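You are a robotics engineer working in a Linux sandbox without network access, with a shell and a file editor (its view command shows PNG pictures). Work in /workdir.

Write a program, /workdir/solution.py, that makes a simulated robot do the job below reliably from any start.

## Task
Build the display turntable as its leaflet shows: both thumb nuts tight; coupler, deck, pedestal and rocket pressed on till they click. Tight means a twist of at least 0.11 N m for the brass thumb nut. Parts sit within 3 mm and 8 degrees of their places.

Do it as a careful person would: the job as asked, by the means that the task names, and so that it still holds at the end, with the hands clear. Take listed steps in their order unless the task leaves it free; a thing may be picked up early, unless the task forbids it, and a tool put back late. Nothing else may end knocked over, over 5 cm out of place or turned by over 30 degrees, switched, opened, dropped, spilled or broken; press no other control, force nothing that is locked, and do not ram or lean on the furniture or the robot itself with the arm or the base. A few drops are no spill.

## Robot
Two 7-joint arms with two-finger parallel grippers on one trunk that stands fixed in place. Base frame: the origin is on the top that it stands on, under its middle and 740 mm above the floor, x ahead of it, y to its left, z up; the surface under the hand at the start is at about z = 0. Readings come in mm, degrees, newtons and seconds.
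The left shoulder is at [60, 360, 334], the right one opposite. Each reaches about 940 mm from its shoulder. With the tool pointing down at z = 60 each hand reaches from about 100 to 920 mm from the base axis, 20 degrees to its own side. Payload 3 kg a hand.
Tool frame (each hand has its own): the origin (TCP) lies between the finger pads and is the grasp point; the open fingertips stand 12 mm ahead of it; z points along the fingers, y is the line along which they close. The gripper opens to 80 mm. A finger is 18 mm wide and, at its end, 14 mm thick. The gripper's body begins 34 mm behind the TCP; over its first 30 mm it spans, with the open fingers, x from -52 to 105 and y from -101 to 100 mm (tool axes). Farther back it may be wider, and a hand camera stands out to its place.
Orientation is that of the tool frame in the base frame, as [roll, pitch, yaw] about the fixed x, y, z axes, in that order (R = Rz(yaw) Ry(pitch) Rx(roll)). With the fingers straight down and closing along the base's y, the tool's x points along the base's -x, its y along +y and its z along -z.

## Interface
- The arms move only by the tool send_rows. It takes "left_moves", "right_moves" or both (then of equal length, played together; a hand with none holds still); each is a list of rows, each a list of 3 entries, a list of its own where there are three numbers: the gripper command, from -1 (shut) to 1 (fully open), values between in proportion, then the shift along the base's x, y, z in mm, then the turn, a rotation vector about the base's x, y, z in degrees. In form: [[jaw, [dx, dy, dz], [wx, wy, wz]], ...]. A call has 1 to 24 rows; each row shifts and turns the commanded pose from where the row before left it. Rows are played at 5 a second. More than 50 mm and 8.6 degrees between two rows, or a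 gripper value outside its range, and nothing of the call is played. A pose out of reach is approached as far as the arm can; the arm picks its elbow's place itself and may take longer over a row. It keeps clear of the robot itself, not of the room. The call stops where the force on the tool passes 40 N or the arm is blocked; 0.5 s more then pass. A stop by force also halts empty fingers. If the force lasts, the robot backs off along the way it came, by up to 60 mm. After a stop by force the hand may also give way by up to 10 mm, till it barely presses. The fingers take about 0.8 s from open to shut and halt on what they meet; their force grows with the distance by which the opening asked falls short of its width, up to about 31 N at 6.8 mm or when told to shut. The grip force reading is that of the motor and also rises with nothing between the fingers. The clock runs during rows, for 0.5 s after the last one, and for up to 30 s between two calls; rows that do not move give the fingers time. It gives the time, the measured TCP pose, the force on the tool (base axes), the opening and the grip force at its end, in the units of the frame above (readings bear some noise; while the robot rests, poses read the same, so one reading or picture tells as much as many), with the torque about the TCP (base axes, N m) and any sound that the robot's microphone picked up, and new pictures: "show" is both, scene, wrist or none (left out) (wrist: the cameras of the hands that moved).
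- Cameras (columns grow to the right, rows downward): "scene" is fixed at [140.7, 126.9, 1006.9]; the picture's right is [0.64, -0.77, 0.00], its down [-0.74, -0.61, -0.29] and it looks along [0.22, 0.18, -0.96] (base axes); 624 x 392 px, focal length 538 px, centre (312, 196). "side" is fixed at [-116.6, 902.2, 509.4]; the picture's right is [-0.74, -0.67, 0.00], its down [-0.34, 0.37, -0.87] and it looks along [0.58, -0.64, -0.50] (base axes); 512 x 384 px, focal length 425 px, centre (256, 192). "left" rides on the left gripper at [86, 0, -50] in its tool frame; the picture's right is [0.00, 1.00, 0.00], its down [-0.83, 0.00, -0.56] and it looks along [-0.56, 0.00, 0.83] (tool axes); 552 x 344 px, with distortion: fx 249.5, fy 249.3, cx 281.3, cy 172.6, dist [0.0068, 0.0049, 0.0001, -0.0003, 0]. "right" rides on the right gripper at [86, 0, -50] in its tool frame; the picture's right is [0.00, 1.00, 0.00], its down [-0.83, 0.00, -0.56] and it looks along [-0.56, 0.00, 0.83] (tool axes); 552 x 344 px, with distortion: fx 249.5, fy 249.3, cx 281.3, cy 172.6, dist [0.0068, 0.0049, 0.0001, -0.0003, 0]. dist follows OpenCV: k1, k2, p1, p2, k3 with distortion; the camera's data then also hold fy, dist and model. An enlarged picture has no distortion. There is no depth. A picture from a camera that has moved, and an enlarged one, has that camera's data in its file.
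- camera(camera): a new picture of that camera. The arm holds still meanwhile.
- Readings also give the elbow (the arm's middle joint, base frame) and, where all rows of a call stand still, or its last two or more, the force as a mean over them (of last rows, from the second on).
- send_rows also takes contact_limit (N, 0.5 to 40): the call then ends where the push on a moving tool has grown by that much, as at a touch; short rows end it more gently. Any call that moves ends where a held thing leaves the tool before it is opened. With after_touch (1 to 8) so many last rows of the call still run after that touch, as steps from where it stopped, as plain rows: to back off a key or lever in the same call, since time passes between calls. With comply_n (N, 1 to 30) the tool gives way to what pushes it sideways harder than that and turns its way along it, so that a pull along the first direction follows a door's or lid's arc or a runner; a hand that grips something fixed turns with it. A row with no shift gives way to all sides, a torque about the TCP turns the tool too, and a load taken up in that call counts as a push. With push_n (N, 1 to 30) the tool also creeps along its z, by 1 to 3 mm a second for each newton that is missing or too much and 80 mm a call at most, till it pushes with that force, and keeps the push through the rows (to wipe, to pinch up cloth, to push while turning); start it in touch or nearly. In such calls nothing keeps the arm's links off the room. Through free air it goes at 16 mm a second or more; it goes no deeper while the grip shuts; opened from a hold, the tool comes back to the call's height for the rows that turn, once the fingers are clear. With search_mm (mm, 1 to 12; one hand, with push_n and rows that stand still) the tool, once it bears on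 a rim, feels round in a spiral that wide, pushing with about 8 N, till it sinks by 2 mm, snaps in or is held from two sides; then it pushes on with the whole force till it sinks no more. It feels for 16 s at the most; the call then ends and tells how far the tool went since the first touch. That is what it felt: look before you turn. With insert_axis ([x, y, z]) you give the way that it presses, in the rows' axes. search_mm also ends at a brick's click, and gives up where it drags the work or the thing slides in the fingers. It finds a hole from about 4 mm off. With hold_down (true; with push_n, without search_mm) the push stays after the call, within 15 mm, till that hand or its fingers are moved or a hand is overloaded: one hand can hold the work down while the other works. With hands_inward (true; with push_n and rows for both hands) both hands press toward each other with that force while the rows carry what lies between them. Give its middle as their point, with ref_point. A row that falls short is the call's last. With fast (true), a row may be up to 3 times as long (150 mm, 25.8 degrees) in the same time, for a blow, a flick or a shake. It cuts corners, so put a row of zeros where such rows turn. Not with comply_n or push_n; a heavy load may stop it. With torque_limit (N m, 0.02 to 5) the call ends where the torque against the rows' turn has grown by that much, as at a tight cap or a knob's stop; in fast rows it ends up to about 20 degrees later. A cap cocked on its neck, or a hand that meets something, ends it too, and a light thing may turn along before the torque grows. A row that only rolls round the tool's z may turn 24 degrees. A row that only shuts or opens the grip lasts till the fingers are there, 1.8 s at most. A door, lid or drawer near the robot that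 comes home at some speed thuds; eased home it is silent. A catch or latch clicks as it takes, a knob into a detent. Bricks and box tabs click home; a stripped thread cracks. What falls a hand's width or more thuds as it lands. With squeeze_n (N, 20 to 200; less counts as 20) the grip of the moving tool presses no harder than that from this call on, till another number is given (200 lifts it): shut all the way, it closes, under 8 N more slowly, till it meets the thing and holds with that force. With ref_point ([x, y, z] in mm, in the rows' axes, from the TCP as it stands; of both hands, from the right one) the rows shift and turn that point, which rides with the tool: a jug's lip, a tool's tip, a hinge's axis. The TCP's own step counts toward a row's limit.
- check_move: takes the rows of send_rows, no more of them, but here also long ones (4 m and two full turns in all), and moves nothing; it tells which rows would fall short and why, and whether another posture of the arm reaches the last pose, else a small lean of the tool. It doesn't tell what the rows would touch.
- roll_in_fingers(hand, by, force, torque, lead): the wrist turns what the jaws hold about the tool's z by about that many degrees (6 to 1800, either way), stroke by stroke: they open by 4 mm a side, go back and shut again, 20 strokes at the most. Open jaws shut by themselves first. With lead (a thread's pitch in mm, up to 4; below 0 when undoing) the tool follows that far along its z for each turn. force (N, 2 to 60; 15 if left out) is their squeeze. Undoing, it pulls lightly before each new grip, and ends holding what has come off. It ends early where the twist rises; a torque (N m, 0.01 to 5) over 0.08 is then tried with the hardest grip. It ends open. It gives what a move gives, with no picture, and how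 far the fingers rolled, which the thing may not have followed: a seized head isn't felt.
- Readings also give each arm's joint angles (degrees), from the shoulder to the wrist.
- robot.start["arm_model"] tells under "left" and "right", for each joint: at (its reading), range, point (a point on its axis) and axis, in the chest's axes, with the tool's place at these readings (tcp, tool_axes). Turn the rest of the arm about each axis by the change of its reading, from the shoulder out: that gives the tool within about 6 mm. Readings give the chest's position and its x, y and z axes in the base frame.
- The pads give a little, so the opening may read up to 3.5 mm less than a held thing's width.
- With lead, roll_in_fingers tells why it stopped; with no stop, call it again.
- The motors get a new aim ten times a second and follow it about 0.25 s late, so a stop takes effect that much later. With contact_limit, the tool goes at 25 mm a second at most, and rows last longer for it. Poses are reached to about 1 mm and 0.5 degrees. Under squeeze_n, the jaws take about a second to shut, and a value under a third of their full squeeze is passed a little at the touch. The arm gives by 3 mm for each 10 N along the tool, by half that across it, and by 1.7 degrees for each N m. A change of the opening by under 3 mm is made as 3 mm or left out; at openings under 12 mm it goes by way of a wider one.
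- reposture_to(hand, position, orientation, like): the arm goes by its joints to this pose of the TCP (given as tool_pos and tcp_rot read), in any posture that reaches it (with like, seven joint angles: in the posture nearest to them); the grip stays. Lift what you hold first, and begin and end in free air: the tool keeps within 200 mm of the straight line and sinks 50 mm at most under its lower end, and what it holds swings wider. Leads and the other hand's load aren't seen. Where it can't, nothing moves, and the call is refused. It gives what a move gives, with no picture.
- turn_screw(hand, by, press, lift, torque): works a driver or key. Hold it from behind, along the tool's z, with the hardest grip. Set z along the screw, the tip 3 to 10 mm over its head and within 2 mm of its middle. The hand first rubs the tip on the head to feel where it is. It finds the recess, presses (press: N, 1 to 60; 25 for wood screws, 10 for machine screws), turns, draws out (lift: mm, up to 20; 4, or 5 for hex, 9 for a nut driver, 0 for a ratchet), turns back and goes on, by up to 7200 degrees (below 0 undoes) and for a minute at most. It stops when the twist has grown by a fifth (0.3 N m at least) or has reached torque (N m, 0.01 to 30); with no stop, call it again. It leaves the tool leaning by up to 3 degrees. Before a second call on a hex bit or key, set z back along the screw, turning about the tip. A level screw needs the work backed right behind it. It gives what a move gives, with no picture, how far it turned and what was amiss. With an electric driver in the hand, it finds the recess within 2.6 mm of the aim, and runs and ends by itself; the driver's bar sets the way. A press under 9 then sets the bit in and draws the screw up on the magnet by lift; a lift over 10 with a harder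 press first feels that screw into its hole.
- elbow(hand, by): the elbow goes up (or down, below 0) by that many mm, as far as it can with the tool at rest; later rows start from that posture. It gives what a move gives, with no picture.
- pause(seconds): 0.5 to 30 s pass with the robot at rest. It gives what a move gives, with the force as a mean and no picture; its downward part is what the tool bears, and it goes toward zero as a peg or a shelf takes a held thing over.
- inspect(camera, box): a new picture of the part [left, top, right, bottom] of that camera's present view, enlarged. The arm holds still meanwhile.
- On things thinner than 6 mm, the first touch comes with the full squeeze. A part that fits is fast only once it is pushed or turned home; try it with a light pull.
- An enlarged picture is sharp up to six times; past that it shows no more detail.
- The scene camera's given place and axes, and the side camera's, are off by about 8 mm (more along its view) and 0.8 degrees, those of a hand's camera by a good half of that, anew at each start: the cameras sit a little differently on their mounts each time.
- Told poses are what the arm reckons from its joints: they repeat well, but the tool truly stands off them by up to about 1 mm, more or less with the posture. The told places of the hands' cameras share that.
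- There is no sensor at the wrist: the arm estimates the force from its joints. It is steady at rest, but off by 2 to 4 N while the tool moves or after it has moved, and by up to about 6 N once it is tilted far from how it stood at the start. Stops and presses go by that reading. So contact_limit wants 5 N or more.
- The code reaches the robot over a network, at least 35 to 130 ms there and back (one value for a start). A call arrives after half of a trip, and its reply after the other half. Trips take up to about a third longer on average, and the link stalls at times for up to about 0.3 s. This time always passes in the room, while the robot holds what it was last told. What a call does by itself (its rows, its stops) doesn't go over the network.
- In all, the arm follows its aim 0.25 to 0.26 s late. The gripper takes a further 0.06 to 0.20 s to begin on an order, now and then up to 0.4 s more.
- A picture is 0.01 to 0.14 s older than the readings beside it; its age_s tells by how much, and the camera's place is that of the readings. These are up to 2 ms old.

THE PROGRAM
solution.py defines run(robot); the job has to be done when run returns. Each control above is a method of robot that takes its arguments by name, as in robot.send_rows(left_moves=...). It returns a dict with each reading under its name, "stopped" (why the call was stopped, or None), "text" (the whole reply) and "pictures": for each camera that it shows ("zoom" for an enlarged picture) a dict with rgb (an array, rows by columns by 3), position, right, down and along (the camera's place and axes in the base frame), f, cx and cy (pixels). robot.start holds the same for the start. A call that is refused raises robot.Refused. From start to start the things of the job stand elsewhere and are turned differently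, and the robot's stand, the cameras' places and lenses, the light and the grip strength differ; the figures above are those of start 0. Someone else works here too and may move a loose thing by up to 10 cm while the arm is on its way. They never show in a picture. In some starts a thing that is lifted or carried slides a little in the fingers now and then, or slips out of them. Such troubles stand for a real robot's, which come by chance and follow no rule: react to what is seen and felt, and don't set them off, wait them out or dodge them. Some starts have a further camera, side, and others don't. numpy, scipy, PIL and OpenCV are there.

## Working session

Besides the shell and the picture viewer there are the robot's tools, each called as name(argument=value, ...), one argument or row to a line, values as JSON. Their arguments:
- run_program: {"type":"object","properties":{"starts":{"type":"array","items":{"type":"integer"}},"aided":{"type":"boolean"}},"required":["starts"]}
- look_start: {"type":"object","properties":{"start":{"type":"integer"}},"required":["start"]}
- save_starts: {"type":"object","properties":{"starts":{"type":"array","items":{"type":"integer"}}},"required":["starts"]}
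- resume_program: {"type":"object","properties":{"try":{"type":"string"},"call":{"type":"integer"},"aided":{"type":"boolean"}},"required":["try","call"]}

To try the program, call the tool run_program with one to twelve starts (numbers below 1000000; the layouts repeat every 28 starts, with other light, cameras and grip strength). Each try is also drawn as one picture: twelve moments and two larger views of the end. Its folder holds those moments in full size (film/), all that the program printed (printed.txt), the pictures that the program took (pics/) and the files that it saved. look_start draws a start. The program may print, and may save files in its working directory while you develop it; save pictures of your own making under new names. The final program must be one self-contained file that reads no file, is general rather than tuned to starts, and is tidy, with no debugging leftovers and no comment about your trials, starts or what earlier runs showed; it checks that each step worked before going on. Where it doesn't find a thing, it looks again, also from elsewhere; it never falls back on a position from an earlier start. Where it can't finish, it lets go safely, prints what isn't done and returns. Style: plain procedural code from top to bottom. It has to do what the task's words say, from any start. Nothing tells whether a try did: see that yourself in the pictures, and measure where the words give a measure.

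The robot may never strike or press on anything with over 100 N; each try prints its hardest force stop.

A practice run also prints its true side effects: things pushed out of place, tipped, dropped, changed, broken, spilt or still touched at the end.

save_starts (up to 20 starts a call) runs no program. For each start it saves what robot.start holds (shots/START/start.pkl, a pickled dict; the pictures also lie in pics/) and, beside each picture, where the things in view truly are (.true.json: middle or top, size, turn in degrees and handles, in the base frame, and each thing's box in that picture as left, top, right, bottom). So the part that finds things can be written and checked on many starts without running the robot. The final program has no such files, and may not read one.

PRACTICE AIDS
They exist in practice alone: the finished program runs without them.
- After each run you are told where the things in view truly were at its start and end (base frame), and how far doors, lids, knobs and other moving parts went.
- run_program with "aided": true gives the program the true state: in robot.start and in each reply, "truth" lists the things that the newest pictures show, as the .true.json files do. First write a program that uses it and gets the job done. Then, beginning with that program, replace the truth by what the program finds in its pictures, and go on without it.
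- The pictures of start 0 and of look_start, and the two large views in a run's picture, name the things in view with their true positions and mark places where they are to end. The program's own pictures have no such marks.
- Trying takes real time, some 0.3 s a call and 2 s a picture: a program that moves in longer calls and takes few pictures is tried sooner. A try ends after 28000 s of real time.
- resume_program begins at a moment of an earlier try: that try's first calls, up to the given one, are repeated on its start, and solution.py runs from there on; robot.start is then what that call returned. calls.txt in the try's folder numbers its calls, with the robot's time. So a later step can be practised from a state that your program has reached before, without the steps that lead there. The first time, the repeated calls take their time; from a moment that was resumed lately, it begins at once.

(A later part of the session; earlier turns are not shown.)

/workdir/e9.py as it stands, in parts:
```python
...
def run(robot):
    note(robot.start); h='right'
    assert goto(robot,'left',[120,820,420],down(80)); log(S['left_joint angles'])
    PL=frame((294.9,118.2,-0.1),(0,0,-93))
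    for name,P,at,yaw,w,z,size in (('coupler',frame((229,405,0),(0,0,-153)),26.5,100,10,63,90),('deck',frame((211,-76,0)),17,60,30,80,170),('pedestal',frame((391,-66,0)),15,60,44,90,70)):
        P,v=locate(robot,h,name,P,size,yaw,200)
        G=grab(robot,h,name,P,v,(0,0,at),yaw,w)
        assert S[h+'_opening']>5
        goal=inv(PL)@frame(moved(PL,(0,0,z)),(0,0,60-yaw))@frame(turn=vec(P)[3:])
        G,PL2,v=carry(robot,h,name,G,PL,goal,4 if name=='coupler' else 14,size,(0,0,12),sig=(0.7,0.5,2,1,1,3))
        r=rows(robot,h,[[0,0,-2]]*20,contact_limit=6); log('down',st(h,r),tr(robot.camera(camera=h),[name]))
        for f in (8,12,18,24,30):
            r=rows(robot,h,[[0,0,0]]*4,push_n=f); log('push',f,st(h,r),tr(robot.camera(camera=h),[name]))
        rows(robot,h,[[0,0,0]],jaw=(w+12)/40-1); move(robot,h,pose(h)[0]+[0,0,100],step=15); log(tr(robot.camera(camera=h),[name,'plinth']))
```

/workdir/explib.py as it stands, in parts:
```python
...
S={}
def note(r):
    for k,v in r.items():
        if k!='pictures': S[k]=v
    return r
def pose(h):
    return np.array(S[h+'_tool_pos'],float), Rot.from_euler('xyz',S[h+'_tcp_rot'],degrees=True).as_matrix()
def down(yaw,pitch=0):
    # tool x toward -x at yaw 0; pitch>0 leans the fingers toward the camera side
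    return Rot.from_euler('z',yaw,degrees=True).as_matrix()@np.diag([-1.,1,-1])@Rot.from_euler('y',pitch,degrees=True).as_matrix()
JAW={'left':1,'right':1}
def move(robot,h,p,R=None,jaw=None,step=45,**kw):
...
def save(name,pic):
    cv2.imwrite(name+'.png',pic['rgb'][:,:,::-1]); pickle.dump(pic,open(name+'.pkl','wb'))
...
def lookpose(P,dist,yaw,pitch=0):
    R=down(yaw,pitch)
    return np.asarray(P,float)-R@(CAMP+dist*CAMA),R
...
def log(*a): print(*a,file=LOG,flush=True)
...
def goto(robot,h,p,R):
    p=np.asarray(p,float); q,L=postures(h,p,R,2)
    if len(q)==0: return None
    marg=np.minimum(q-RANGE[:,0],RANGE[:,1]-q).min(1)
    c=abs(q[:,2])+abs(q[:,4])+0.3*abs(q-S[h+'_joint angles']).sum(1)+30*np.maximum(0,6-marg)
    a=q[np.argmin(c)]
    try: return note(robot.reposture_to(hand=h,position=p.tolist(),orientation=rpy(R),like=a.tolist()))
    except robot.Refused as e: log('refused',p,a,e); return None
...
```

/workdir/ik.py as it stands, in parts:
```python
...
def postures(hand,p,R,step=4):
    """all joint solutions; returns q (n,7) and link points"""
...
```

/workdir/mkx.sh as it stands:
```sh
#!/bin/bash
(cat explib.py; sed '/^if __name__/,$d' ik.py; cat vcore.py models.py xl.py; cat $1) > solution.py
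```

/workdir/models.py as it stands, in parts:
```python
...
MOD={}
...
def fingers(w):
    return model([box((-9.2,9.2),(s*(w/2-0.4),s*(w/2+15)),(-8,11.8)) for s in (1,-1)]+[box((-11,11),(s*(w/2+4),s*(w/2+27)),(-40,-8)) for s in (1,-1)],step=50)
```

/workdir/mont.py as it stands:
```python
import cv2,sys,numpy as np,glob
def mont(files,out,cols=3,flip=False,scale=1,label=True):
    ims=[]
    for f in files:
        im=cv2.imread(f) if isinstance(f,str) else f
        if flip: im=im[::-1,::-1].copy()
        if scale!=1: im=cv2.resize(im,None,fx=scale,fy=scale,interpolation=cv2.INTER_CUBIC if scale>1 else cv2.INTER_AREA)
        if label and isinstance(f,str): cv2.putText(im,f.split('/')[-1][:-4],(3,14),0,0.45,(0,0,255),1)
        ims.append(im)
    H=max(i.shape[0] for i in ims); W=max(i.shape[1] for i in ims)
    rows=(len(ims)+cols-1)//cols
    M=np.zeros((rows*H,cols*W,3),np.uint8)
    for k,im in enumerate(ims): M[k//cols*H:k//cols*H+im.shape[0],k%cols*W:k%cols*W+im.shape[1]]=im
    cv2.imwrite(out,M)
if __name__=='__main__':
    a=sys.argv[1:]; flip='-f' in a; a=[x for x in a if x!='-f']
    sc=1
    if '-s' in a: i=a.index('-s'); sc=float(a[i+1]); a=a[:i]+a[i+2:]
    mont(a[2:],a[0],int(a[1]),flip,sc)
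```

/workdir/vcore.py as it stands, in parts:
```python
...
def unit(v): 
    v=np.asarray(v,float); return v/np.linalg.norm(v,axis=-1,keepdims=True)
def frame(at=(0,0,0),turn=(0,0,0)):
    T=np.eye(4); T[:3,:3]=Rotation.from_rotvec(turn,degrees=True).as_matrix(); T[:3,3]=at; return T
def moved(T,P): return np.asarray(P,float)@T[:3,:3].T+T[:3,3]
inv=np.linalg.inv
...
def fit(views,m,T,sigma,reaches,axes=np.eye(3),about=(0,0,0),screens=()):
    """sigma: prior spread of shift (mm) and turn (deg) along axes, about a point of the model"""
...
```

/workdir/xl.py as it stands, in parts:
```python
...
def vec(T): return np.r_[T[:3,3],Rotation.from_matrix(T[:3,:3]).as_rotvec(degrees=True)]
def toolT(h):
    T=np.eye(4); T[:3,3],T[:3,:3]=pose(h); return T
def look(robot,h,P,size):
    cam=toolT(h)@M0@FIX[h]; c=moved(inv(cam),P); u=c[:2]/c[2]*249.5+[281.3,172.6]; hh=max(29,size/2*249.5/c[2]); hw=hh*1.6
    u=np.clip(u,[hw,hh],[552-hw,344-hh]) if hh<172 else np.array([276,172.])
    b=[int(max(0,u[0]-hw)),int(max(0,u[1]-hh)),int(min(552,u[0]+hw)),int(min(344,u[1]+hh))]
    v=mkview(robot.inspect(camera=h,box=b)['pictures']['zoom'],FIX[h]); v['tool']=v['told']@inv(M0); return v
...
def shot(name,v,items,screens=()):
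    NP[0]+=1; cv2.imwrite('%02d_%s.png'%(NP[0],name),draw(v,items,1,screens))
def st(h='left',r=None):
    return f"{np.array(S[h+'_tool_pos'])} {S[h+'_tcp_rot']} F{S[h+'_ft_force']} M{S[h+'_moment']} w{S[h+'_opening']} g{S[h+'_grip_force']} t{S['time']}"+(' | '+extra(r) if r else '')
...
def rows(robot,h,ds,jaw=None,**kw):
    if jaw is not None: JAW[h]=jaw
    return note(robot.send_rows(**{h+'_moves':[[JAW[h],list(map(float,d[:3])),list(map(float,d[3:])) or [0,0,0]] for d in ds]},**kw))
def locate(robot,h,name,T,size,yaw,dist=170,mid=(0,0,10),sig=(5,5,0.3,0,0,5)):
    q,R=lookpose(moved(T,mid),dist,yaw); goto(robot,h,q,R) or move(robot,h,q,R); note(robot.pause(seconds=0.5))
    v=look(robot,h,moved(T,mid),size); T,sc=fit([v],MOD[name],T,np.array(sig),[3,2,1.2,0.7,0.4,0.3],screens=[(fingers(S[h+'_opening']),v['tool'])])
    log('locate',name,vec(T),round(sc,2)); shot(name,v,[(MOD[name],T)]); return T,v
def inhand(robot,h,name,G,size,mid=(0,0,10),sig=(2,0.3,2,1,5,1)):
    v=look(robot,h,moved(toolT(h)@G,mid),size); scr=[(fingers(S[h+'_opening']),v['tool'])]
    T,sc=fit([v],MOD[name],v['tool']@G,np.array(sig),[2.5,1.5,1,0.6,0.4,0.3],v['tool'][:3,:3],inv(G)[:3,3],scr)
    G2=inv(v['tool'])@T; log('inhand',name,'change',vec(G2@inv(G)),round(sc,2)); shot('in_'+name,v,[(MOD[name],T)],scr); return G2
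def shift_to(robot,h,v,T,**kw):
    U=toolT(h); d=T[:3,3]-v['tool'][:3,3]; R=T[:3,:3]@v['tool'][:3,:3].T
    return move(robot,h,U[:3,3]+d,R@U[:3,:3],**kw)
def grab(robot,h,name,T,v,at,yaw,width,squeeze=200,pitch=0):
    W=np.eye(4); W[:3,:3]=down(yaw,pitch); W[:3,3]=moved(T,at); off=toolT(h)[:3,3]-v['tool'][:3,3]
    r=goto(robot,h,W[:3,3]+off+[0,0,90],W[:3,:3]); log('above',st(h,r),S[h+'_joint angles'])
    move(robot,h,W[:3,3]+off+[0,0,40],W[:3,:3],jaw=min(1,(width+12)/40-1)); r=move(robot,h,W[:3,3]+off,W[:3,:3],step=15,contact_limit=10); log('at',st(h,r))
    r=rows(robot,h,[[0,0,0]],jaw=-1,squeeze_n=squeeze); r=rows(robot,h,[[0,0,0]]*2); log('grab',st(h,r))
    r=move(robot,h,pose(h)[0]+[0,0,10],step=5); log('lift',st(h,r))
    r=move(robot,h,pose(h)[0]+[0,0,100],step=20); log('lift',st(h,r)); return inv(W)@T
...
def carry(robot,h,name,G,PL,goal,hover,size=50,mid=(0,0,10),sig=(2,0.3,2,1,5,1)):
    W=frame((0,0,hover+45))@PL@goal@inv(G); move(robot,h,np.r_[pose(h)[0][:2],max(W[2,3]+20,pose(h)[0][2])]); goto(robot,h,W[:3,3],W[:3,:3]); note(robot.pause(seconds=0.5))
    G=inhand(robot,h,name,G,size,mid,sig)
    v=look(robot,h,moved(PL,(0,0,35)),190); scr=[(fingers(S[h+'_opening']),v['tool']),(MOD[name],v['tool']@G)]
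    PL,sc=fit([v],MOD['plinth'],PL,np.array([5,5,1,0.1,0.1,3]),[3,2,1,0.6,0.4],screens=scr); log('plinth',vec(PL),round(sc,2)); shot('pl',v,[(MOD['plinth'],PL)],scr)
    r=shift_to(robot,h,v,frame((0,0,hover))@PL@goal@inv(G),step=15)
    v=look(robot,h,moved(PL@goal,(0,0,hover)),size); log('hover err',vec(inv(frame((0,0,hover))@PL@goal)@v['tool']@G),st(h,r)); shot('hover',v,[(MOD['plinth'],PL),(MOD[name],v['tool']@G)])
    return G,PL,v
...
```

resume_program(
  try="022_start26",
  call=250,
  aided=true,
)

```text
start 26: the program crashed; ended at 552 s after 12 calls; force stops 0; side effects: none; picture: runs/023_start26/film.png
truly, at the start (base frame, mm): square turntable plinth middle [290.0, 120.0, 28.0], turned -90.0 degrees; teal gear motor middle [204.0, 287.0, 18.0], turned -74.0 degrees; nylon spacer middle [426.0, 386.0, 10.0], turned 93.0 degrees; nylon spacer middle [385.0, 270.0, 10.0], turned -149.0 degrees; roller post middle [378.0, 379.0, 21.0], turned -93.0 degrees; roller post middle [422.0, 168.0, 21.0], turned -78.0 degrees; roller post middle [445.0, 37.0, 21.0], turned -68.0 degrees; roller post middle [411.0, 74.0, 21.0], turned -83.0 degrees; brass thumb nut middle [364.0, 1.0, 7.0], turned -84.0 degrees; brass thumb nut middle [426.0, 332.0, 7.0], turned -22.0 degrees; cross coupler middle [229.0, 405.0, 13.0], turned -153.0 degrees; round card deck middle [211.0, -76.0, 10.0], turned 93.0 degrees; round pedestal middle [391.0, -66.0, 21.0], turned 81.0 degrees; model rocket middle [419.0, -149.0, 15.0], turned -7.0 degrees; turntable leaflet middle [584.0, 120.0, 133.0], turned -90.0 degrees; pin rack middle [340.0, 325.0, 7.0], turned -90.0 degrees
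truly, at the end (base frame, mm): square turntable plinth middle [295.0, 118.0, 28.0], turned -93.0 degrees; teal gear motor middle [293.0, 93.0, 46.0], turned -93.0 degrees; nylon spacer middle [325.0, 102.0, 37.0], turned 51.0 degrees; nylon spacer middle [262.0, 106.0, 37.0], turned 143.0 degrees; roller post middle [378.0, 379.0, 21.0], turned -93.0 degrees; roller post middle [340.0, 68.0, 48.0], turned -138.0 degrees; roller post middle [445.0, 37.0, 21.0], turned -68.0 degrees; roller post middle [411.0, 74.0, 21.0], turned -83.0 degrees; brass thumb nut middle [325.0, 102.0, 55.0], turned -78.0 degrees; brass thumb nut middle [262.0, 105.0, 55.0], turned -17.0 degrees; cross coupler middle [229.0, 405.0, 13.0], turned -153.0 degrees; round card deck middle [211.0, -76.0, 10.0], turned 93.0 degrees; round pedestal middle [391.0, -66.0, 21.0], turned 81.0 degrees; model rocket middle [419.0, -149.0, 15.0], turned -7.0 degrees; pin rack middle [340.0, 325.0, 7.0], turned -90.0 degrees; turntable leaflet middle [584.0, 120.0, 133.0], turned -90.0 degrees
Traceback (most recent call last):
  File "solution.py", line 263, in run
    assert S[h+'_opening']>5
           ^^^^^^^^^^^^^^^^^
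AssertionError
```

```bash
cd /workdir; cat > sl.sh <<'E'
cat runs/$1*/log.txt | grep -v -E '^(left_|right_|chest|time|above|lift|right j)' | sed 's/the commanded pose now lies on the row.s line, as far along as the tool got//g; s/STOP stopped.*asked;//; s/the force on the tool changed by as much as was asked/CONTACT/' | cut -c1-${2:-400}; tail -1 runs/$1*/calls.txt
E
bash sl.sh 023
```

```text
[-81.0, -17.2, -1.5, 124.1, -0.4, 73.4, -2.3]
refused [233.49 379.53 125.79] [ 78.05  52.37  -1.88  68.92   1.74  58.73 -24.  ] it found no way there; nothing moved
locate coupler [ 230.03  404.06   -0.23    0.     -0.   -153.52] 0.84
refused [230.11 403.97 116.1 ] [ 76.61  59.77   1.48  56.93  -1.43  63.32 -22.  ] it found no way there; nothing moved
at [253.9 322.5 128.4] [-179.7, 0.1, -107.4] F[-0.9, -0.9, 0.9] M[0.12, 0.03, 0.09] w22.4 g0.1 t548.2 | right hand out of reach, approached as far as the arm can: row 1 (row 1: the arm would meet the other arm; short by 15.0 mm and 3.0 degrees)
grab [254.  322.5 128.4] [-179.7, 0.1, -107.4] F[-0.9, -0.9, 0.9] M[0.1, 0.03, 0.08] w0.0 g25.8 t550.3 | 
260 552.0 s send_rows
```

```bash
cd /workdir; sed -i "s/26.5,100,10,63,90/26.5,195,10,63,90/; s/P,v=locate(robot,h,name,P,size,yaw,200)/P,v=locate(robot,h,name,P,size,yaw-45 if yaw>100 else yaw,200)/" e9.py; ./mkx.sh e9.py
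```

```text
(no output)
```

resume_program(
  try="022_start26",
  call=250,
  aided=true,
)

```text
start 26: the program crashed; ended at 551 s after 12 calls; force stops 0; side effects: none; picture: runs/024_start26/film.png
truly, at the start (base frame, mm): square turntable plinth middle [290.0, 120.0, 28.0], turned -90.0 degrees; teal gear motor middle [204.0, 287.0, 18.0], turned -74.0 degrees; nylon spacer middle [426.0, 386.0, 10.0], turned 93.0 degrees; nylon spacer middle [385.0, 270.0, 10.0], turned -149.0 degrees; roller post middle [378.0, 379.0, 21.0], turned -93.0 degrees; roller post middle [422.0, 168.0, 21.0], turned -78.0 degrees; roller post middle [445.0, 37.0, 21.0], turned -68.0 degrees; roller post middle [411.0, 74.0, 21.0], turned -83.0 degrees; brass thumb nut middle [364.0, 1.0, 7.0], turned -84.0 degrees; brass thumb nut middle [426.0, 332.0, 7.0], turned -22.0 degrees; cross coupler middle [229.0, 405.0, 13.0], turned -153.0 degrees; round card deck middle [211.0, -76.0, 10.0], turned 93.0 degrees; round pedestal middle [391.0, -66.0, 21.0], turned 81.0 degrees; model rocket middle [419.0, -149.0, 15.0], turned -7.0 degrees; turntable leaflet middle [584.0, 120.0, 133.0], turned -90.0 degrees; pin rack middle [340.0, 325.0, 7.0], turned -90.0 degrees
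truly, at the end (base frame, mm): square turntable plinth middle [295.0, 118.0, 28.0], turned -93.0 degrees; teal gear motor middle [293.0, 93.0, 46.0], turned -93.0 degrees; nylon spacer middle [325.0, 102.0, 37.0], turned 51.0 degrees; nylon spacer middle [262.0, 106.0, 37.0], turned 143.0 degrees; roller post middle [378.0, 379.0, 21.0], turned -93.0 degrees; roller post middle [340.0, 68.0, 48.0], turned -138.0 degrees; roller post middle [445.0, 37.0, 21.0], turned -68.0 degrees; roller post middle [411.0, 74.0, 21.0], turned -83.0 degrees; brass thumb nut middle [325.0, 102.0, 55.0], turned -78.0 degrees; brass thumb nut middle [262.0, 105.0, 55.0], turned -17.0 degrees; cross coupler middle [229.0, 405.0, 13.0], turned -153.0 degrees; round card deck middle [211.0, -76.0, 10.0], turned 93.0 degrees; round pedestal middle [391.0, -66.0, 21.0], turned 81.0 degrees; model rocket middle [419.0, -149.0, 15.0], turned -7.0 degrees; pin rack middle [340.0, 325.0, 7.0], turned -90.0 degrees; turntable leaflet middle [584.0, 120.0, 133.0], turned -90.0 degrees
Traceback (most recent call last):
  File "solution.py", line 263, in run
    assert S[h+'_opening']>5
           ^^^^^^^^^^^^^^^^^
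AssertionError
```

```bash
cd /workdir; bash sl.sh 024
```

```text
[-80.9, -17.5, -1.7, 124.5, -0.3, 72.8, -2.5]
refused [251.4  392.07 125.79] [ 75.29  56.81   0.72  60.84  -0.68  62.35 -74.  ] it found no way there; nothing moved
locate coupler [ 229.  405.    0.   -0.   -0. -153.] 0
refused [229.02 404.5  116.42] [  78.34   59.83   -1.43   56.76    1.39   63.42 -118.  ] it found no way there; nothing moved
at [315.9 157.  136.2] [179.9, 0.3, 87.8] F[-0.5, 0.4, 0.3] M[0.0, -0.02, 0.0] w22.4 g0.1 t547.3 | right hand out of reach, approached as far as the arm can: row 1 (row 1: the arm would meet the robot's body; short by 15.0 mm and 4.0 degrees)
grab [315.9 157.  136.1] [179.9, 0.3, 87.8] F[-0.5, 0.5, 0.3] M[-0.01, -0.01, -0.01] w0.0 g25.8 t549.5 | 
260 551.2 s send_rows
```

```bash
cd /workdir; cat > e10.py <<'E'
def run(robot):
    note(robot.start); L=[]
    goto(robot,'left',[120,820,420],down(80))
    h='right'
    for k,(p,a) in enumerate((((480,-420,500),(-0.8,0.6,-0.1)),((330,-560,520),(-0.45,0.9,-0.1)),((450,-60,450),(-1,0.15,0)),((450,-60,700),(-1,0.15,0.1)))):
        a=unit(a); y=unit(np.cross(a,[0,0,1.])); ok=0
        for s in (1,-1):
            up=np.cross(y,a)*s; z=0.83*a+0.56*up; x=-0.56*a+0.83*up; z=unit(z); x=unit(x); R=np.c_[x,np.cross(z,x),z]
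            z=0.83*a-0.56*up; x=-0.56*a-0.83*up; z=unit(z); x=unit(x); R=np.c_[x,np.cross(z,x),z]
            if goto(robot,h,p,R): ok=1; break
        if ok:
            note(robot.pause(seconds=0.5)); save('trunk%d'%k,robot.camera(camera=h)['pictures'][h]); log(k,st(h),s)
    save('side',robot.camera(camera='side')['pictures']['side'])
E
./mkx.sh e10.py
```

```text
(no output)
```

run_program(
  starts=[26],
)

```text
start 26: the program ran to its end; ended at 15 s after 12 calls; force stops 0; side effects: none; picture: runs/025_start26/film.png
truly, at the start (base frame, mm): square turntable plinth middle [290.0, 120.0, 28.0], turned -90.0 degrees; teal gear motor middle [204.0, 287.0, 18.0], turned -74.0 degrees; nylon spacer middle [426.0, 386.0, 10.0], turned 93.0 degrees; nylon spacer middle [385.0, 270.0, 10.0], turned -149.0 degrees; roller post middle [378.0, 379.0, 21.0], turned -93.0 degrees; roller post middle [422.0, 168.0, 21.0], turned -78.0 degrees; roller post middle [445.0, 37.0, 21.0], turned -68.0 degrees; roller post middle [411.0, 74.0, 21.0], turned -83.0 degrees; brass thumb nut middle [364.0, 1.0, 7.0], turned -84.0 degrees; brass thumb nut middle [426.0, 332.0, 7.0], turned -22.0 degrees; cross coupler middle [229.0, 405.0, 13.0], turned -153.0 degrees; round card deck middle [211.0, -76.0, 10.0], turned 93.0 degrees; round pedestal middle [391.0, -66.0, 21.0], turned 81.0 degrees; model rocket middle [419.0, -149.0, 15.0], turned -7.0 degrees; turntable leaflet middle [584.0, 120.0, 133.0], turned -90.0 degrees; pin rack middle [340.0, 325.0, 7.0], turned -90.0 degrees
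truly, at the end (base frame, mm): square turntable plinth middle [290.0, 120.0, 28.0], turned -90.0 degrees; teal gear motor middle [204.0, 287.0, 18.0], turned -74.0 degrees; nylon spacer middle [426.0, 386.0, 10.0], turned 93.0 degrees; nylon spacer middle [385.0, 270.0, 10.0], turned -149.0 degrees; roller post middle [378.0, 379.0, 21.0], turned -93.0 degrees; roller post middle [422.0, 168.0, 21.0], turned -78.0 degrees; roller post middle [445.0, 37.0, 21.0], turned -68.0 degrees; roller post middle [411.0, 74.0, 21.0], turned -83.0 degrees; brass thumb nut middle [364.0, 1.0, 7.0], turned -84.0 degrees; brass thumb nut middle [426.0, 332.0, 7.0], turned -22.0 degrees; cross coupler middle [229.0, 405.0, 13.0], turned -153.0 degrees; round card deck middle [211.0, -76.0, 10.0], turned 93.0 degrees; round pedestal middle [391.0, -66.0, 21.0], turned 81.0 degrees; model rocket middle [419.0, -149.0, 15.0], turned -7.0 degrees
```

```bash
cd /workdir; bash sl.sh 025 200; python3 mont.py v/m.png 3 runs/025_start26/trunk?.png runs/025_start26/side.png
```

```text
0 [ 544.4 -254.6  370.6] [151.3, 1.5, -104.2] F[0.2, -0.6, 1.6] M[0.2, 0.01, -0.22] w80.0 g0.1 t7.2 1
1 [ 329.8 -559.7  519.8] [-179.9, 50.4, -63.4] F[1.6, -0.5, -0.3] M[0.16, 0.1, -0.14] w80.0 g0.1 t11.2 1
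2 [ 475.5 -287.5  480.7] [179.0, 52.7, -30.4] F[1.2, -2.3, 1.0] M[0.27, -0.09, -0.23] w80.0 g0.0 t15.0 1
refused [450. -60. 700.] [ 10.53  16.2   12.36  96.94 125.58 147.81 112.  ] it found no way there; nothing moved
11 15.2 s camera
```

View /workdir/v/m.png

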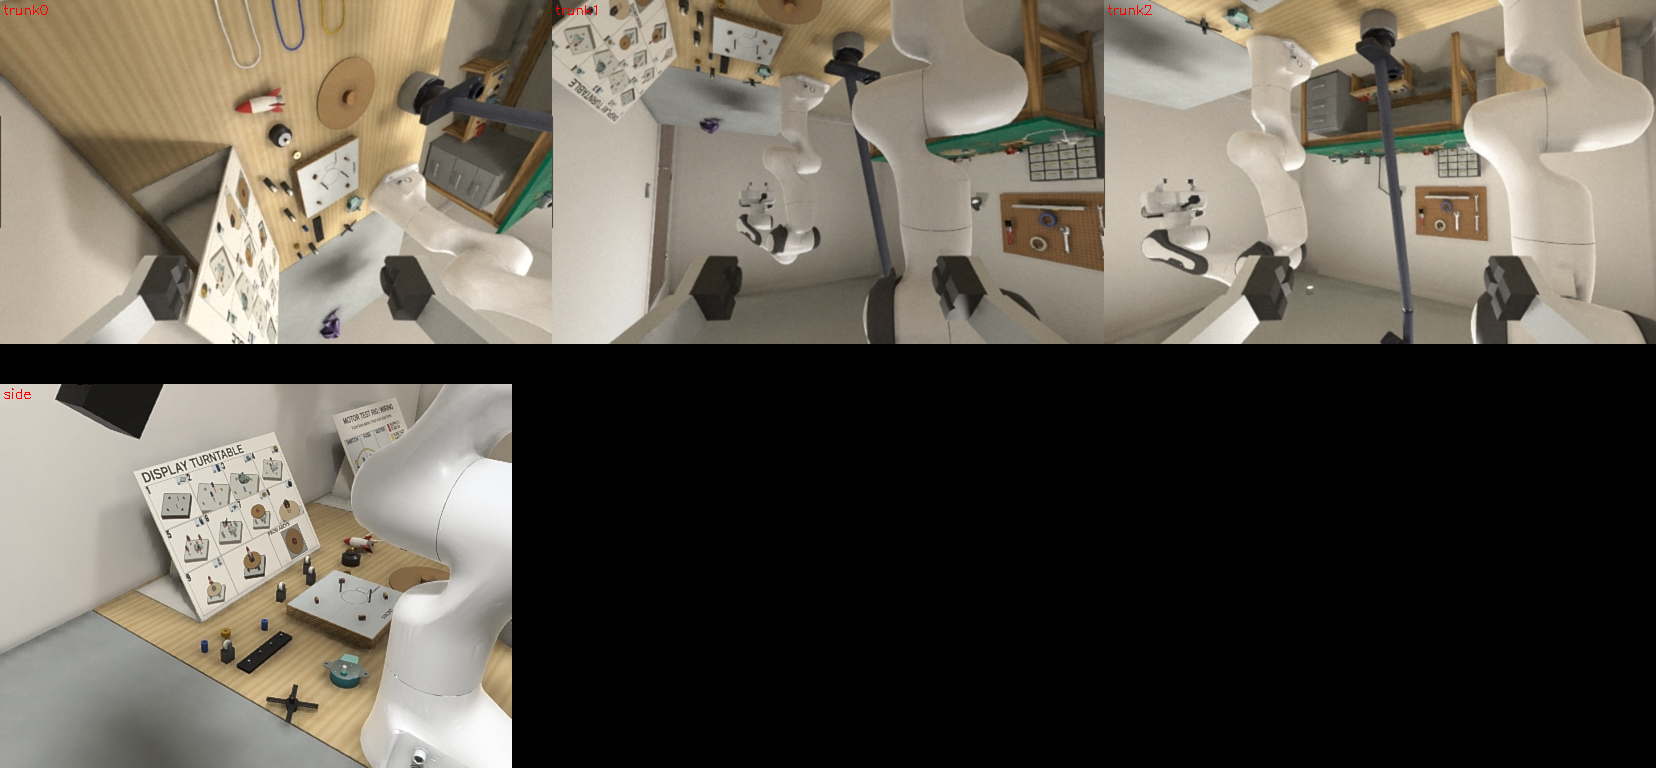

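```bash
cd /workdir
cat > e11.py <<'E'
def tr(r,n): return [(t['name'].split()[-1],t['centre'],t['yaw'],t['tilt']) for t in r.get('truth',[]) if t['name'].split()[-1] in n]
def run(robot):
    note(robot.start); h='left'
    assert goto(robot,'right',[400,-380,350],down(0))
    C=frame((230,404.2,0),(0,0,-153.5)); R=down(15,45); p=np.array([230,404.2,29.5])+1.8*np.array([0.966,0.259,0])
    r=goto(robot,h,[380,440,250],R); log(st(h,r),S[h+'_joint angles'])
    r=goto(robot,h,p-70*R[:,2],R); log(st(h,r),S[h+'_joint angles']); note(robot.pause(seconds=0.5))
    v=look(robot,h,moved(C,(0,0,12)),90); C,sc=fit([v],MOD['coupler'],C,np.array([3,3,0.3,0,0,3]),[2,1,0.5,0.3],screens=[(fingers(80),v['tool'])]); log(vec(C),sc); shot('c',v,[(MOD['coupler'],C)])
    p=moved(C,(0,0,29.5))+1.8*np.array([0.966,0.259,0])+toolT(h)[:3,3]-v['tool'][:3,3]
    r=move(robot,h,p,R,jaw=-0.45,step=10,contact_limit=10); log('at',st(h,r),S[h+'_joint angles'])
    rows(robot,h,[[0,0,0]],jaw=-1,squeeze_n=200); r=rows(robot,h,[[0,0,0]]); log('grab',st(h,r)); assert S[h+'_opening']>5
    v=look(robot,h,moved(C,(0,0,12)),90); G=inv(v['tool'])@C
    r=move(robot,h,pose(h)[0]+[50,15,90],step=15); log('lift',st(h,r)); G=inhand(robot,h,'coupler',G,90)
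    R=down(75,45); r=goto(robot,h,[385,255,130],R); log(st(h,r)); G=inhand(robot,h,'coupler',G,90)
    r=move(robot,h,[385,255,27],R,step=10,contact_limit=6); log('set',st(h,r))
    v=look(robot,h,[385,255,12],90); C=v['tool']@G; log(vec(C))
    rows(robot,h,[[0,0,0]],jaw=-0.45); move(robot,h,pose(h)[0]-90*R[:,2],step=15); log(tr(robot.camera(camera=h),['coupler']))
    C=frame(np.r_[C[:2,3],0],(0,0,vec(C)[5]))
    goto(robot,'left',[120,820,420],down(80)); h='right'
    PL=frame((294.9,118.2,-0.1),(0,0,-93))
    for name,P,at,yaw,w,z,size in (('coupler',C,26.5,60,10,63,90),('deck',frame((211,-76,0)),17,60,30,80,170),('pedestal',frame((391,-66,0)),15,60,44,90,70)):
        P,v=locate(robot,h,name,P,size,yaw,200)
        G=grab(robot,h,name,P,v,(0,0,at),yaw,w)
        assert S[h+'_opening']>5
        goal=inv(PL)@frame(moved(PL,(0,0,z)),(0,0,60-yaw))@frame(turn=vec(P)[3:])
        G,PL2,v=carry(robot,h,name,G,PL,goal,4 if name=='coupler' else 14,size,(0,0,12),sig=(0.7,0.5,2,1,1,3))
        r=rows(robot,h,[[0,0,-2]]*20,contact_limit=6); log('down',st(h,r),tr(robot.camera(camera=h),[name]))
        for f in (8,12,18,24,30):
            r=rows(robot,h,[[0,0,0]]*4,push_n=f); log('push',f,st(h,r),tr(robot.camera(camera=h),[name]))
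        rows(robot,h,[[0,0,0]],jaw=(w+12)/40-1); move(robot,h,pose(h)[0]+[0,0,100],step=15); log(tr(robot.camera(camera=h),[name,'plinth']))
E
./mkx.sh e11.py
```

```text
(no output)
```

resume_program(
  try="022_start26",
  call=250,
  aided=true,
)

```text
start 26: the program ran to its end; ended at 663 s after 116 calls; force stops 0; side effects: none; picture: runs/026_start26/film.png
truly, at the start (base frame, mm): square turntable plinth middle [290.0, 120.0, 28.0], turned -90.0 degrees; teal gear motor middle [204.0, 287.0, 18.0], turned -74.0 degrees; nylon spacer middle [426.0, 386.0, 10.0], turned 93.0 degrees; nylon spacer middle [385.0, 270.0, 10.0], turned -149.0 degrees; roller post middle [378.0, 379.0, 21.0], turned -93.0 degrees; roller post middle [422.0, 168.0, 21.0], turned -78.0 degrees; roller post middle [445.0, 37.0, 21.0], turned -68.0 degrees; roller post middle [411.0, 74.0, 21.0], turned -83.0 degrees; brass thumb nut middle [364.0, 1.0, 7.0], turned -84.0 degrees; brass thumb nut middle [426.0, 332.0, 7.0], turned -22.0 degrees; cross coupler middle [229.0, 405.0, 13.0], turned -153.0 degrees; round card deck middle [211.0, -76.0, 10.0], turned 93.0 degrees; round pedestal middle [391.0, -66.0, 21.0], turned 81.0 degrees; model rocket middle [419.0, -149.0, 15.0], turned -7.0 degrees; turntable leaflet middle [584.0, 120.0, 133.0], turned -90.0 degrees; pin rack middle [340.0, 325.0, 7.0], turned -90.0 degrees
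truly, at the end (base frame, mm): square turntable plinth middle [294.0, 116.0, 28.0], turned -93.0 degrees; teal gear motor middle [292.0, 91.0, 46.0], turned -93.0 degrees; nylon spacer middle [325.0, 101.0, 37.0], turned 52.0 degrees; nylon spacer middle [261.0, 104.0, 37.0], turned 143.0 degrees; roller post middle [378.0, 379.0, 21.0], turned -93.0 degrees; roller post middle [340.0, 66.0, 48.0], turned -138.0 degrees; roller post middle [445.0, 37.0, 21.0], turned -68.0 degrees; roller post middle [411.0, 74.0, 21.0], turned -83.0 degrees; brass thumb nut middle [325.0, 101.0, 55.0], turned -78.0 degrees; brass thumb nut middle [262.0, 104.0, 55.0], turned -16.0 degrees; cross coupler middle [293.0, 117.0, 68.0], turned -93.0 degrees; round card deck middle [293.0, 117.0, 79.0], turned 93.0 degrees; round pedestal middle [293.0, 117.0, 93.0], turned 80.0 degrees; model rocket middle [419.0, -149.0, 15.0], turned -7.0 degrees; pin rack middle [340.0, 325.0, 7.0], turned -90.0 degrees; turntable leaflet middle [584.0, 120.0, 133.0], turned -90.0 degrees
STOP stopped in row 11 (left hand): the force on the tool changed by as much as was asked; the commanded pose now lies on the row's line, as far along as the tool got
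```

```bash
cd /workdir; bash sl.sh 026
```

```text
[380.4 440.  249.8] [-179.8, -45.0, -165.3] F[1.3, 3.3, 0.7] M[0.09, -0.13, 0.16] w27.7 g0.1 t543.1 |  [-30.1, -1.8, 15.8, 133.5, 0.8, 93.3, -0.1]
[280.1 417.1  78.7] [-179.7, -45.2, -165.2] F[0.7, -0.1, 1.6] M[0.4, -0.14, -0.07] w27.7 g0.0 t544.7 |  [-14.6, 8.6, -0.2, 155.7, 0.4, 60.9, -0.2]
[ 230.13  404.42   -0.04   -0.      0.   -153.11] 0.7357526476105565
at [230.  405.5  29.9] [179.6, -45.1, -164.7] F[0.6, 2.1, 0.8] M[0.19, -0.12, 0.12] w21.7 g0.1 t549.2 |  [-14.4, 14.9, -0.4, 162.6, 0.0, 47.7, 0.3]
grab [229.9 405.6  30. ] [179.6, -44.8, -164.7] F[1.9, 1.5, 1.6] M[0.23, 0.0, 0.06] w8.8 g37.5 t550.9 | 
inhand coupler change [ 0.28  0.44 -0.18 -0.73  0.66  0.35] 0.69
[385.2 254.8 130. ] [-180.0, -44.9, -105.0] F[-2.1, 4.7, 1.4] M[0.06, -0.29, 0.38] w8.8 g36.4 t555.3 | 
inhand coupler change [ 0.09  0.02 -0.1   0.14  0.02  0.31] 0.72
set [385.6 254.9  29.9] [-180.0, -44.9, -105.0] F[-3.2, 3.2, 3.5] M[0.32, -0.43, 0.32] w8.8 g37.0 t560.4 | stopped in row 11 (left hand): CONTACT;   
[386.2  253.52   0.27  -0.6   -0.81 -94.06]
[('coupler', [385.0, 255.0, 13.0], -94.0, 0)]
locate coupler [385.22 254.5   -0.09   0.    -0.   -93.63] 0.82
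at [384.8 253.8  25.9] [-179.8, -0.2, -120.0] F[0.7, -0.2, 2.3] M[0.2, 0.19, 0.13] w21.6 g0.1 t574.7 | 
grab [384.8 253.7  26. ] [-179.8, -0.2, -120.0] F[0.4, -0.4, 2.5] M[0.19, 0.19, 0.11] w8.8 g36.8 t576.8 | 
inhand coupler change [-0.23  0.11  0.16 -0.14 -0.42 -2.44] 0.69
plinth [294.74 118.23  -0.49   0.11  -0.05 -92.97] 0.79
hover err [ 0.11 -0.49 -0.52 -0.07  0.3   0.15] [294.1 117.3  92.4] [179.9, -0.1, -122.3] F[-0.8, 0.0, 1.1] M[0.05, 0.15, 0.01] w8.8 g37.1 t584.9 | 
down [294.  117.7  82.2] [179.9, -0.1, -122.2] F[-0.7, 0.2, 0.6] M[0.06, 0.15, -0.1] w8.8 g37.0 t587.1 | stopped in row 8 (right hand): CONTACT;    [('coupler', [294.0, 118.0, 69.0], -93.0, 0)]
push 8 [294.  117.7  82.1] [179.9, -0.1, -122.2] F[-2.1, -2.7, 7.8] M[0.02, 0.16, -0.09] w8.8 g37.2 t588.6 |  [('coupler', [294.0, 118.0, 69.0], -93.0, 0)]
push 12 [294.  117.7  82. ] [179.9, -0.1, -122.2] F[-2.6, -3.9, 10.4] M[0.01, 0.15, -0.09] w8.8 g38.0 t590.0 |  [('coupler', [294.0, 118.0, 69.0], -93.0, 0)]
push 18 [294.  117.8  81.9] [179.9, 0.0, -122.2] F[-4.5, -7.8, 19.9] M[-0.01, 0.19, -0.09] w8.8 g36.6 t591.5 |  [('coupler', [294.0, 118.0, 69.0], -93.0, 0)]
push 24 [293.7 117.6  81.1] [179.9, 0.1, -122.3] F[-6.0, -9.6, 22.9] M[-0.02, 0.14, -0.11] w8.8 g36.7 t592.9 | heard: snap [('coupler', [294.0, 118.0, 68.0], -93.0, 0)]
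push 30 [293.7 117.7  81.1] [179.9, 0.1, -122.3] F[-6.8, -12.0, 29.9] M[-0.07, 0.17, -0.12] w8.8 g36.8 t594.3 |  [('coupler', [294.0, 118.0, 68.0], -93.0, 0)]
[('plinth', [294.0, 117.0, 28.0], -93.0, 0), ('coupler', [294.0, 117.0, 68.0], -93.0, 0)]
refused [198.07 -98.4  125.79] [124.29 -52.83 -82.61 168.21 -74.18  55.22  50.  ] it found no way there; nothing moved
locate deck [211.57 -75.52  -0.66  -0.    -0.    -0.29] 0.75
at [212.  -76.1  16.6] [-179.8, 0.2, -119.6] F[0.5, 0.8, 1.0] M[-0.02, 0.22, -0.1] w41.9 g0.1 t607.3 | 
grab [211.8 -76.6  16.4] [-180.0, 0.3, -120.0] F[0.6, 0.7, 4.4] M[-0.21, 0.42, -0.07] w28.9 g37.2 t609.7 | 
inhand deck change [ 0.18  0.06  0.41 -0.03  0.06 -0.04] 0.83
plinth [294.54 117.67  -0.67   0.02  -0.03 -92.88] 0.9
hover err [-0.04 -0.39  0.32  0.01 -0.05 -0.2 ] [294.8 117.1 111.1] [-180.0, 0.1, -120.1] F[0.3, 1.0, 0.4] M[-0.07, 0.16, -0.22] w28.9 g37.0 t617.7 | 
down [294.2 117.7  86.5] [-180.0, 0.1, -120.1] F[0.1, -1.2, 0.6] M[0.19, 0.2, -0.17] w28.9 g37.6 t621.4 | stopped in row 15 (right hand): CONTACT;    [('deck', [294.0, 117.0, 80.0], 93.0, 0)]
push 8 [294.  117.7  85.3] [-180.0, 0.1, -120.1] F[-1.4, -4.9, 9.0] M[0.15, 0.34, -0.2] w28.9 g37.0 t622.8 | heard: snap [('deck', [294.0, 118.0, 79.0], 93.0, 0)]
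push 12 [294.  117.7  85.2] [-180.0, 0.1, -120.1] F[-1.6, -6.3, 13.7] M[0.14, 0.36, -0.2] w28.9 g37.0 t624.2 |  [('deck', [294.0, 118.0, 79.0], 93.0, 0)]
push 18 [294.  117.7  85.2] [-180.0, 0.1, -120.1] F[-2.5, -8.2, 18.4] M[0.09, 0.37, -0.2] w28.9 g37.4 t625.7 |  [('deck', [294.0, 118.0, 79.0], 93.0, 0)]
push 24 [294.  117.8  85.2] [-180.0, 0.1, -120.1] F[-3.9, -11.1, 25.7] M[0.04, 0.36, -0.18] w28.9 g37.0 t627.1 |  [('deck', [294.0, 118.0, 79.0], 93.0, 0)]
push 30 [294.  117.8  85.2] [-180.0, 0.1, -120.1] F[-5.0, -10.2, 29.5] M[-0.01, 0.42, -0.2] w28.9 g37.0 t628.5 |  [('deck', [294.0, 118.0, 79.0], 93.0, 0)]
[('plinth', [294.0, 117.0, 28.0], -93.0, 0), ('deck', [294.0, 117.0, 79.0], 93.0, 0)]
locate pedestal [390.9  -66.04  -0.43  -0.    -0.    -0.39] 0.82
at [390.8 -66.6  14.7] [-179.7, -0.1, -120.0] F[-0.8, -0.7, 1.1] M[0.22, 0.03, -0.05] w55.8 g0.0 t639.2 | 
grab [390.8 -66.6  14.8] [-179.7, -0.1, -120.0] F[-0.7, -0.7, 1.2] M[0.21, 0.03, -0.05] w43.7 g37.0 t641.9 | 
inhand pedestal change [-0.36  0.07  0.62 -0.33  0.17 -1.24] 0.66
plinth [294.27 117.19  -0.33   0.01   0.02 -92.9 ] 0.21
hover err [-0.03  0.5   0.48  0.12  0.22  0.1 ] [294.  116.9 119.4] [179.9, 0.2, -121.0] F[-1.1, 0.2, 0.9] M[0.07, -0.03, -0.1] w43.7 g36.5 t649.2 | 
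down [294.1 116.9 102.3] [179.9, 0.2, -121.0] F[-0.6, 0.0, 2.2] M[0.01, 0.15, -0.03] w43.7 g36.9 t652.0 | stopped in row 11 (right hand): CONTACT;    [('pedestal', [294.0, 117.0, 108.0], 80.0, 0)]
push 8 [293.9 116.9  97.5] [179.9, 0.2, -121.1] F[-0.1, 0.1, 1.1] M[-0.03, 0.16, -0.02] w43.7 g37.0 t653.4 |  [('pedestal', [294.0, 117.0, 104.0], 80.0, 0)]
push 12 [293.8 117.   88.5] [-180.0, 0.1, -121.0] F[-3.4, -1.8, 5.5] M[0.16, 0.07, 0.01] w43.7 g36.5 t654.9 |  [('pedestal', [294.0, 117.0, 94.0], 80.0, 0)]
push 18 [293.6 116.8  87.1] [180.0, 0.1, -121.1] F[-5.8, -6.6, 16.7] M[0.12, 0.1, -0.06] w43.7 g37.7 t656.3 | heard: snap [('pedestal', [294.0, 117.0, 93.0], 80.0, 0)]
push 24 [293.7 116.9  87.1] [-179.9, 0.2, -121.1] F[-7.3, -9.7, 23.9] M[0.12, 0.09, -0.06] w43.7 g37.0 t657.7 |  [('pedestal', [294.0, 117.0, 93.0], 80.0, 0)]
push 30 [293.7 117.1  87.1] [-179.9, 0.3, -121.1] F[-8.6, -12.3, 28.7] M[0.14, 0.06, -0.05] w43.7 g36.6 t659.1 |  [('pedestal', [294.0, 117.0, 93.0], 80.0, 0)]
[('plinth', [294.0, 116.0, 28.0], -93.0, 0), ('pedestal', [293.0, 117.0, 93.0], 80.0, 0)]
365 663.0 s camera
```

```bash
cd /workdir
cat > e12.py <<'E'
def tr(r,n): return [(t['name'].split()[-1],t['centre'],t['yaw'],t['tilt']) for t in r.get('truth',[]) if t['name'].split()[-1] in n]
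def run(robot):
    note(robot.start); h='right'; JAW[h]=1
    Q,v=locate(robot,h,'pedestal',frame((293.3,116.7,72.7)),70,60,200,(0,0,25),sig=(2,2,0.5,0,0,0))
    best=None
    q,R=lookpose([419,-149,15],200,20); goto(robot,h,q,R); note(robot.pause(seconds=0.5)); v=look(robot,h,[419,-149,15],100)
    for a in (-7,173,83,-97):
        T=frame((419,-149,15),(0,0,a))@frame(turn=(0,102,0))@frame((0,0,-43.5))
        T,sc=fit([v],MOD['rocket'],T,np.array([3,3,1,2,2,3]),[3,2,1.2,0.7,0.4,0.3],about=(0,0,43)); log(a,vec(T),sc)
        if best is None or sc>best[0]: best=sc,T
    T=best[1]; shot('r',v,[(MOD['rocket'],T)])
    ax=T[:3,2]; y=unit(np.cross([0,0,1.],ax)); dn=np.cross(y,ax); phi=np.radians(57)
    z=-np.cos(phi)*ax+np.sin(phi)*dn; x=np.cross(y,z)
    if x[2]<0: x,y=-x,-y
    W=np.eye(4); W[:3,:3]=np.c_[x,y,z]; W[:3,3]=moved(T,(0,0,45))-3.5*z; log(W)
    off=toolT(h)[:3,3]-v['tool'][:3,3]
    r=goto(robot,h,W[:3,3]+off+[0,0,120],W[:3,:3]); log(st(h,r),S[h+'_joint angles'])
    move(robot,h,W[:3,3]+off+[0,0,40],W[:3,:3],jaw=-0.05); r=move(robot,h,W[:3,3]+off,W[:3,:3],step=10,contact_limit=10); log('at',st(h,r))
    rows(robot,h,[[0,0,0]],jaw=-1,squeeze_n=200); r=rows(robot,h,[[0,0,0]]); log('grab',st(h,r)); assert S[h+'_opening']>5
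    G=inv(W)@T; move(robot,h,pose(h)[0]+[0,0,10],step=5); move(robot,h,pose(h)[0]+[0,0,180],step=25)
    G=inhand(robot,h,'rocket',G,100,(0,0,35))
    for a in (-93,-3,87,177):
        goal=frame((Q[0,3],Q[1,3],102.7),(0,0,a)); U=goal@inv(G); log(a,U[:3,2],len(postures(h,U[:3,3],U[:3,:3])[0]))
        if U[1,2]>0.5: break
    r=goto(robot,h,U[:3,3]+[0,0,70],U[:3,:3]); log(st(h,r),S[h+'_joint angles']); note(robot.pause(seconds=0.5))
    G=inhand(robot,h,'rocket',G,100,(0,0,35))
    v=look(robot,h,moved(Q,(0,0,25)),70); Q,sc=fit([v],MOD['pedestal'],Q,np.array([1,1,0.5,0,0,0]),[2,1,0.5,0.3]); log('ped',vec(Q),sc); shot('p',v,[(MOD['pedestal'],Q)])
    goal[:2,3]=Q[:2,3]
    r=shift_to(robot,h,v,frame((0,0,15))@goal@inv(G),step=15); v=look(robot,h,moved(goal,(0,0,15)),70); shot('hover',v,[(MOD['pedestal'],Q),(MOD['rocket'],v['tool']@G)]); log('err',vec(inv(goal)@v['tool']@G),tr(robot.camera(camera=h),['rocket','pedestal']))
    r=rows(robot,h,[[0,0,-2]]*10,contact_limit=6); log('down',st(h,r),tr(robot.camera(camera=h),['rocket']))
    for f in (8,14,22,30):
        r=rows(robot,h,[[0,0,0]]*5,push_n=f,insert_axis=[0,0,-1],**(dict(search_mm=3) if f==8 else {})); log('push',f,st(h,r),tr(robot.camera(camera=h),['rocket']))
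    rows(robot,h,[[0,0,0]],jaw=0); move(robot,h,pose(h)[0]-80*U[:3,2],step=15); log(tr(robot.camera(camera=h),['rocket','plinth']))
E
./mkx.sh e12.py
```

```text
(no output)
```

resume_program(
  try="026_start26",
  call=365,
  aided=true,
)

```text
start 26: the program crashed; ended at 676 s after 11 calls; force stops 0; side effects: none; picture: runs/027_start26/film.png
truly, at the start (base frame, mm): square turntable plinth middle [290.0, 120.0, 28.0], turned -90.0 degrees; teal gear motor middle [204.0, 287.0, 18.0], turned -74.0 degrees; nylon spacer middle [426.0, 386.0, 10.0], turned 93.0 degrees; nylon spacer middle [385.0, 270.0, 10.0], turned -149.0 degrees; roller post middle [378.0, 379.0, 21.0], turned -93.0 degrees; roller post middle [422.0, 168.0, 21.0], turned -78.0 degrees; roller post middle [445.0, 37.0, 21.0], turned -68.0 degrees; roller post middle [411.0, 74.0, 21.0], turned -83.0 degrees; brass thumb nut middle [364.0, 1.0, 7.0], turned -84.0 degrees; brass thumb nut middle [426.0, 332.0, 7.0], turned -22.0 degrees; cross coupler middle [229.0, 405.0, 13.0], turned -153.0 degrees; round card deck middle [211.0, -76.0, 10.0], turned 93.0 degrees; round pedestal middle [391.0, -66.0, 21.0], turned 81.0 degrees; model rocket middle [419.0, -149.0, 15.0], turned -7.0 degrees; turntable leaflet middle [584.0, 120.0, 133.0], turned -90.0 degrees; pin rack middle [340.0, 325.0, 7.0], turned -90.0 degrees
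truly, at the end (base frame, mm): square turntable plinth middle [294.0, 117.0, 28.0], turned -93.0 degrees; teal gear motor middle [292.0, 92.0, 46.0], turned -93.0 degrees; nylon spacer middle [325.0, 102.0, 37.0], turned 51.0 degrees; nylon spacer middle [262.0, 105.0, 37.0], turned 143.0 degrees; roller post middle [378.0, 379.0, 21.0], turned -93.0 degrees; roller post middle [340.0, 67.0, 48.0], turned -138.0 degrees; roller post middle [445.0, 37.0, 21.0], turned -68.0 degrees; roller post middle [411.0, 74.0, 21.0], turned -83.0 degrees; brass thumb nut middle [325.0, 101.0, 55.0], turned -78.0 degrees; brass thumb nut middle [262.0, 105.0, 55.0], turned -17.0 degrees; cross coupler middle [294.0, 117.0, 68.0], turned -93.0 degrees; round card deck middle [294.0, 117.0, 79.0], turned 94.0 degrees; round pedestal middle [433.0, -140.0, 22.0], turned -107.0 degrees; model rocket middle [416.0, -174.0, 13.0], turned -90.0 degrees; white patch lead middle [411.0, -272.0, 3.0]; blue patch lead middle [323.0, -272.0, 3.0]
STOP stopped in row 2 (right hand): the force on the tool changed by as much as was asked; the commanded pose now lies on the row's line, as far along as the tool got
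Traceback (most recent call last):
  File "solution.py", line 273, in run
    rows(robot,h,[[0,0,0]],jaw=-1,squeeze_n=200); r=rows(robot,h,[[0,0,0]]); log('grab',st(h,r)); assert S[h+'_opening']>5
                                                                                                         ^^^^^^^^^^^^^^^^^
AssertionError
```

```bash
cd /workdir; bash sl.sh 027; python3 mont.py v/m.png 3 -s 0.85 runs/027_start26/0*_*.png
```

```text
locate pedestal [292.89 115.24  72.65   0.     0.    -0.  ] 0.04
-7 [ 376.23 -143.75   25.3     7.18  103.24   -3.51] 0.1300148295172557
173 [ 460.82 -153.82   23.17 -136.24    8.3   112.  ] 0.07020725638552242
83 [ 414.   -190.17   23.85  -72.15   81.16   59.01] 0.09027778889778505
-97 [ 424.18 -107.61   24.29   84.35   74.33  -68.08] 0.07423698004225318
[[  -0.68    0.11   -0.72  422.23]
 [   0.08    0.99    0.08 -148.94]
 [   0.72   -0.     -0.69   17.23]
 [   0.      0.      0.      1.  ]]
[ 422.1 -149.6  137.5] [180.0, -46.4, 173.4] F[-0.8, -2.7, 0.5] M[0.33, -0.13, -0.25] w56.2 g0.1 t671.5 |  [22.4, 20.6, -1.1, 122.9, 20.4, 80.2, 16.2]
at [ 422.4 -148.1   55.4] [179.6, -46.6, 174.0] F[0.0, -0.8, 3.0] M[0.14, -0.23, -0.35] w38.1 g0.3 t673.6 | stopped in row 2 (right hand): CONTACT;   
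grab [ 421.9 -149.4   55.1] [-180.0, -46.5, 173.7] F[-0.1, -1.9, 3.0] M[0.16, -0.23, -0.36] w0.0 g28.4 t675.5 | 
376 675.5 s send_rows
```

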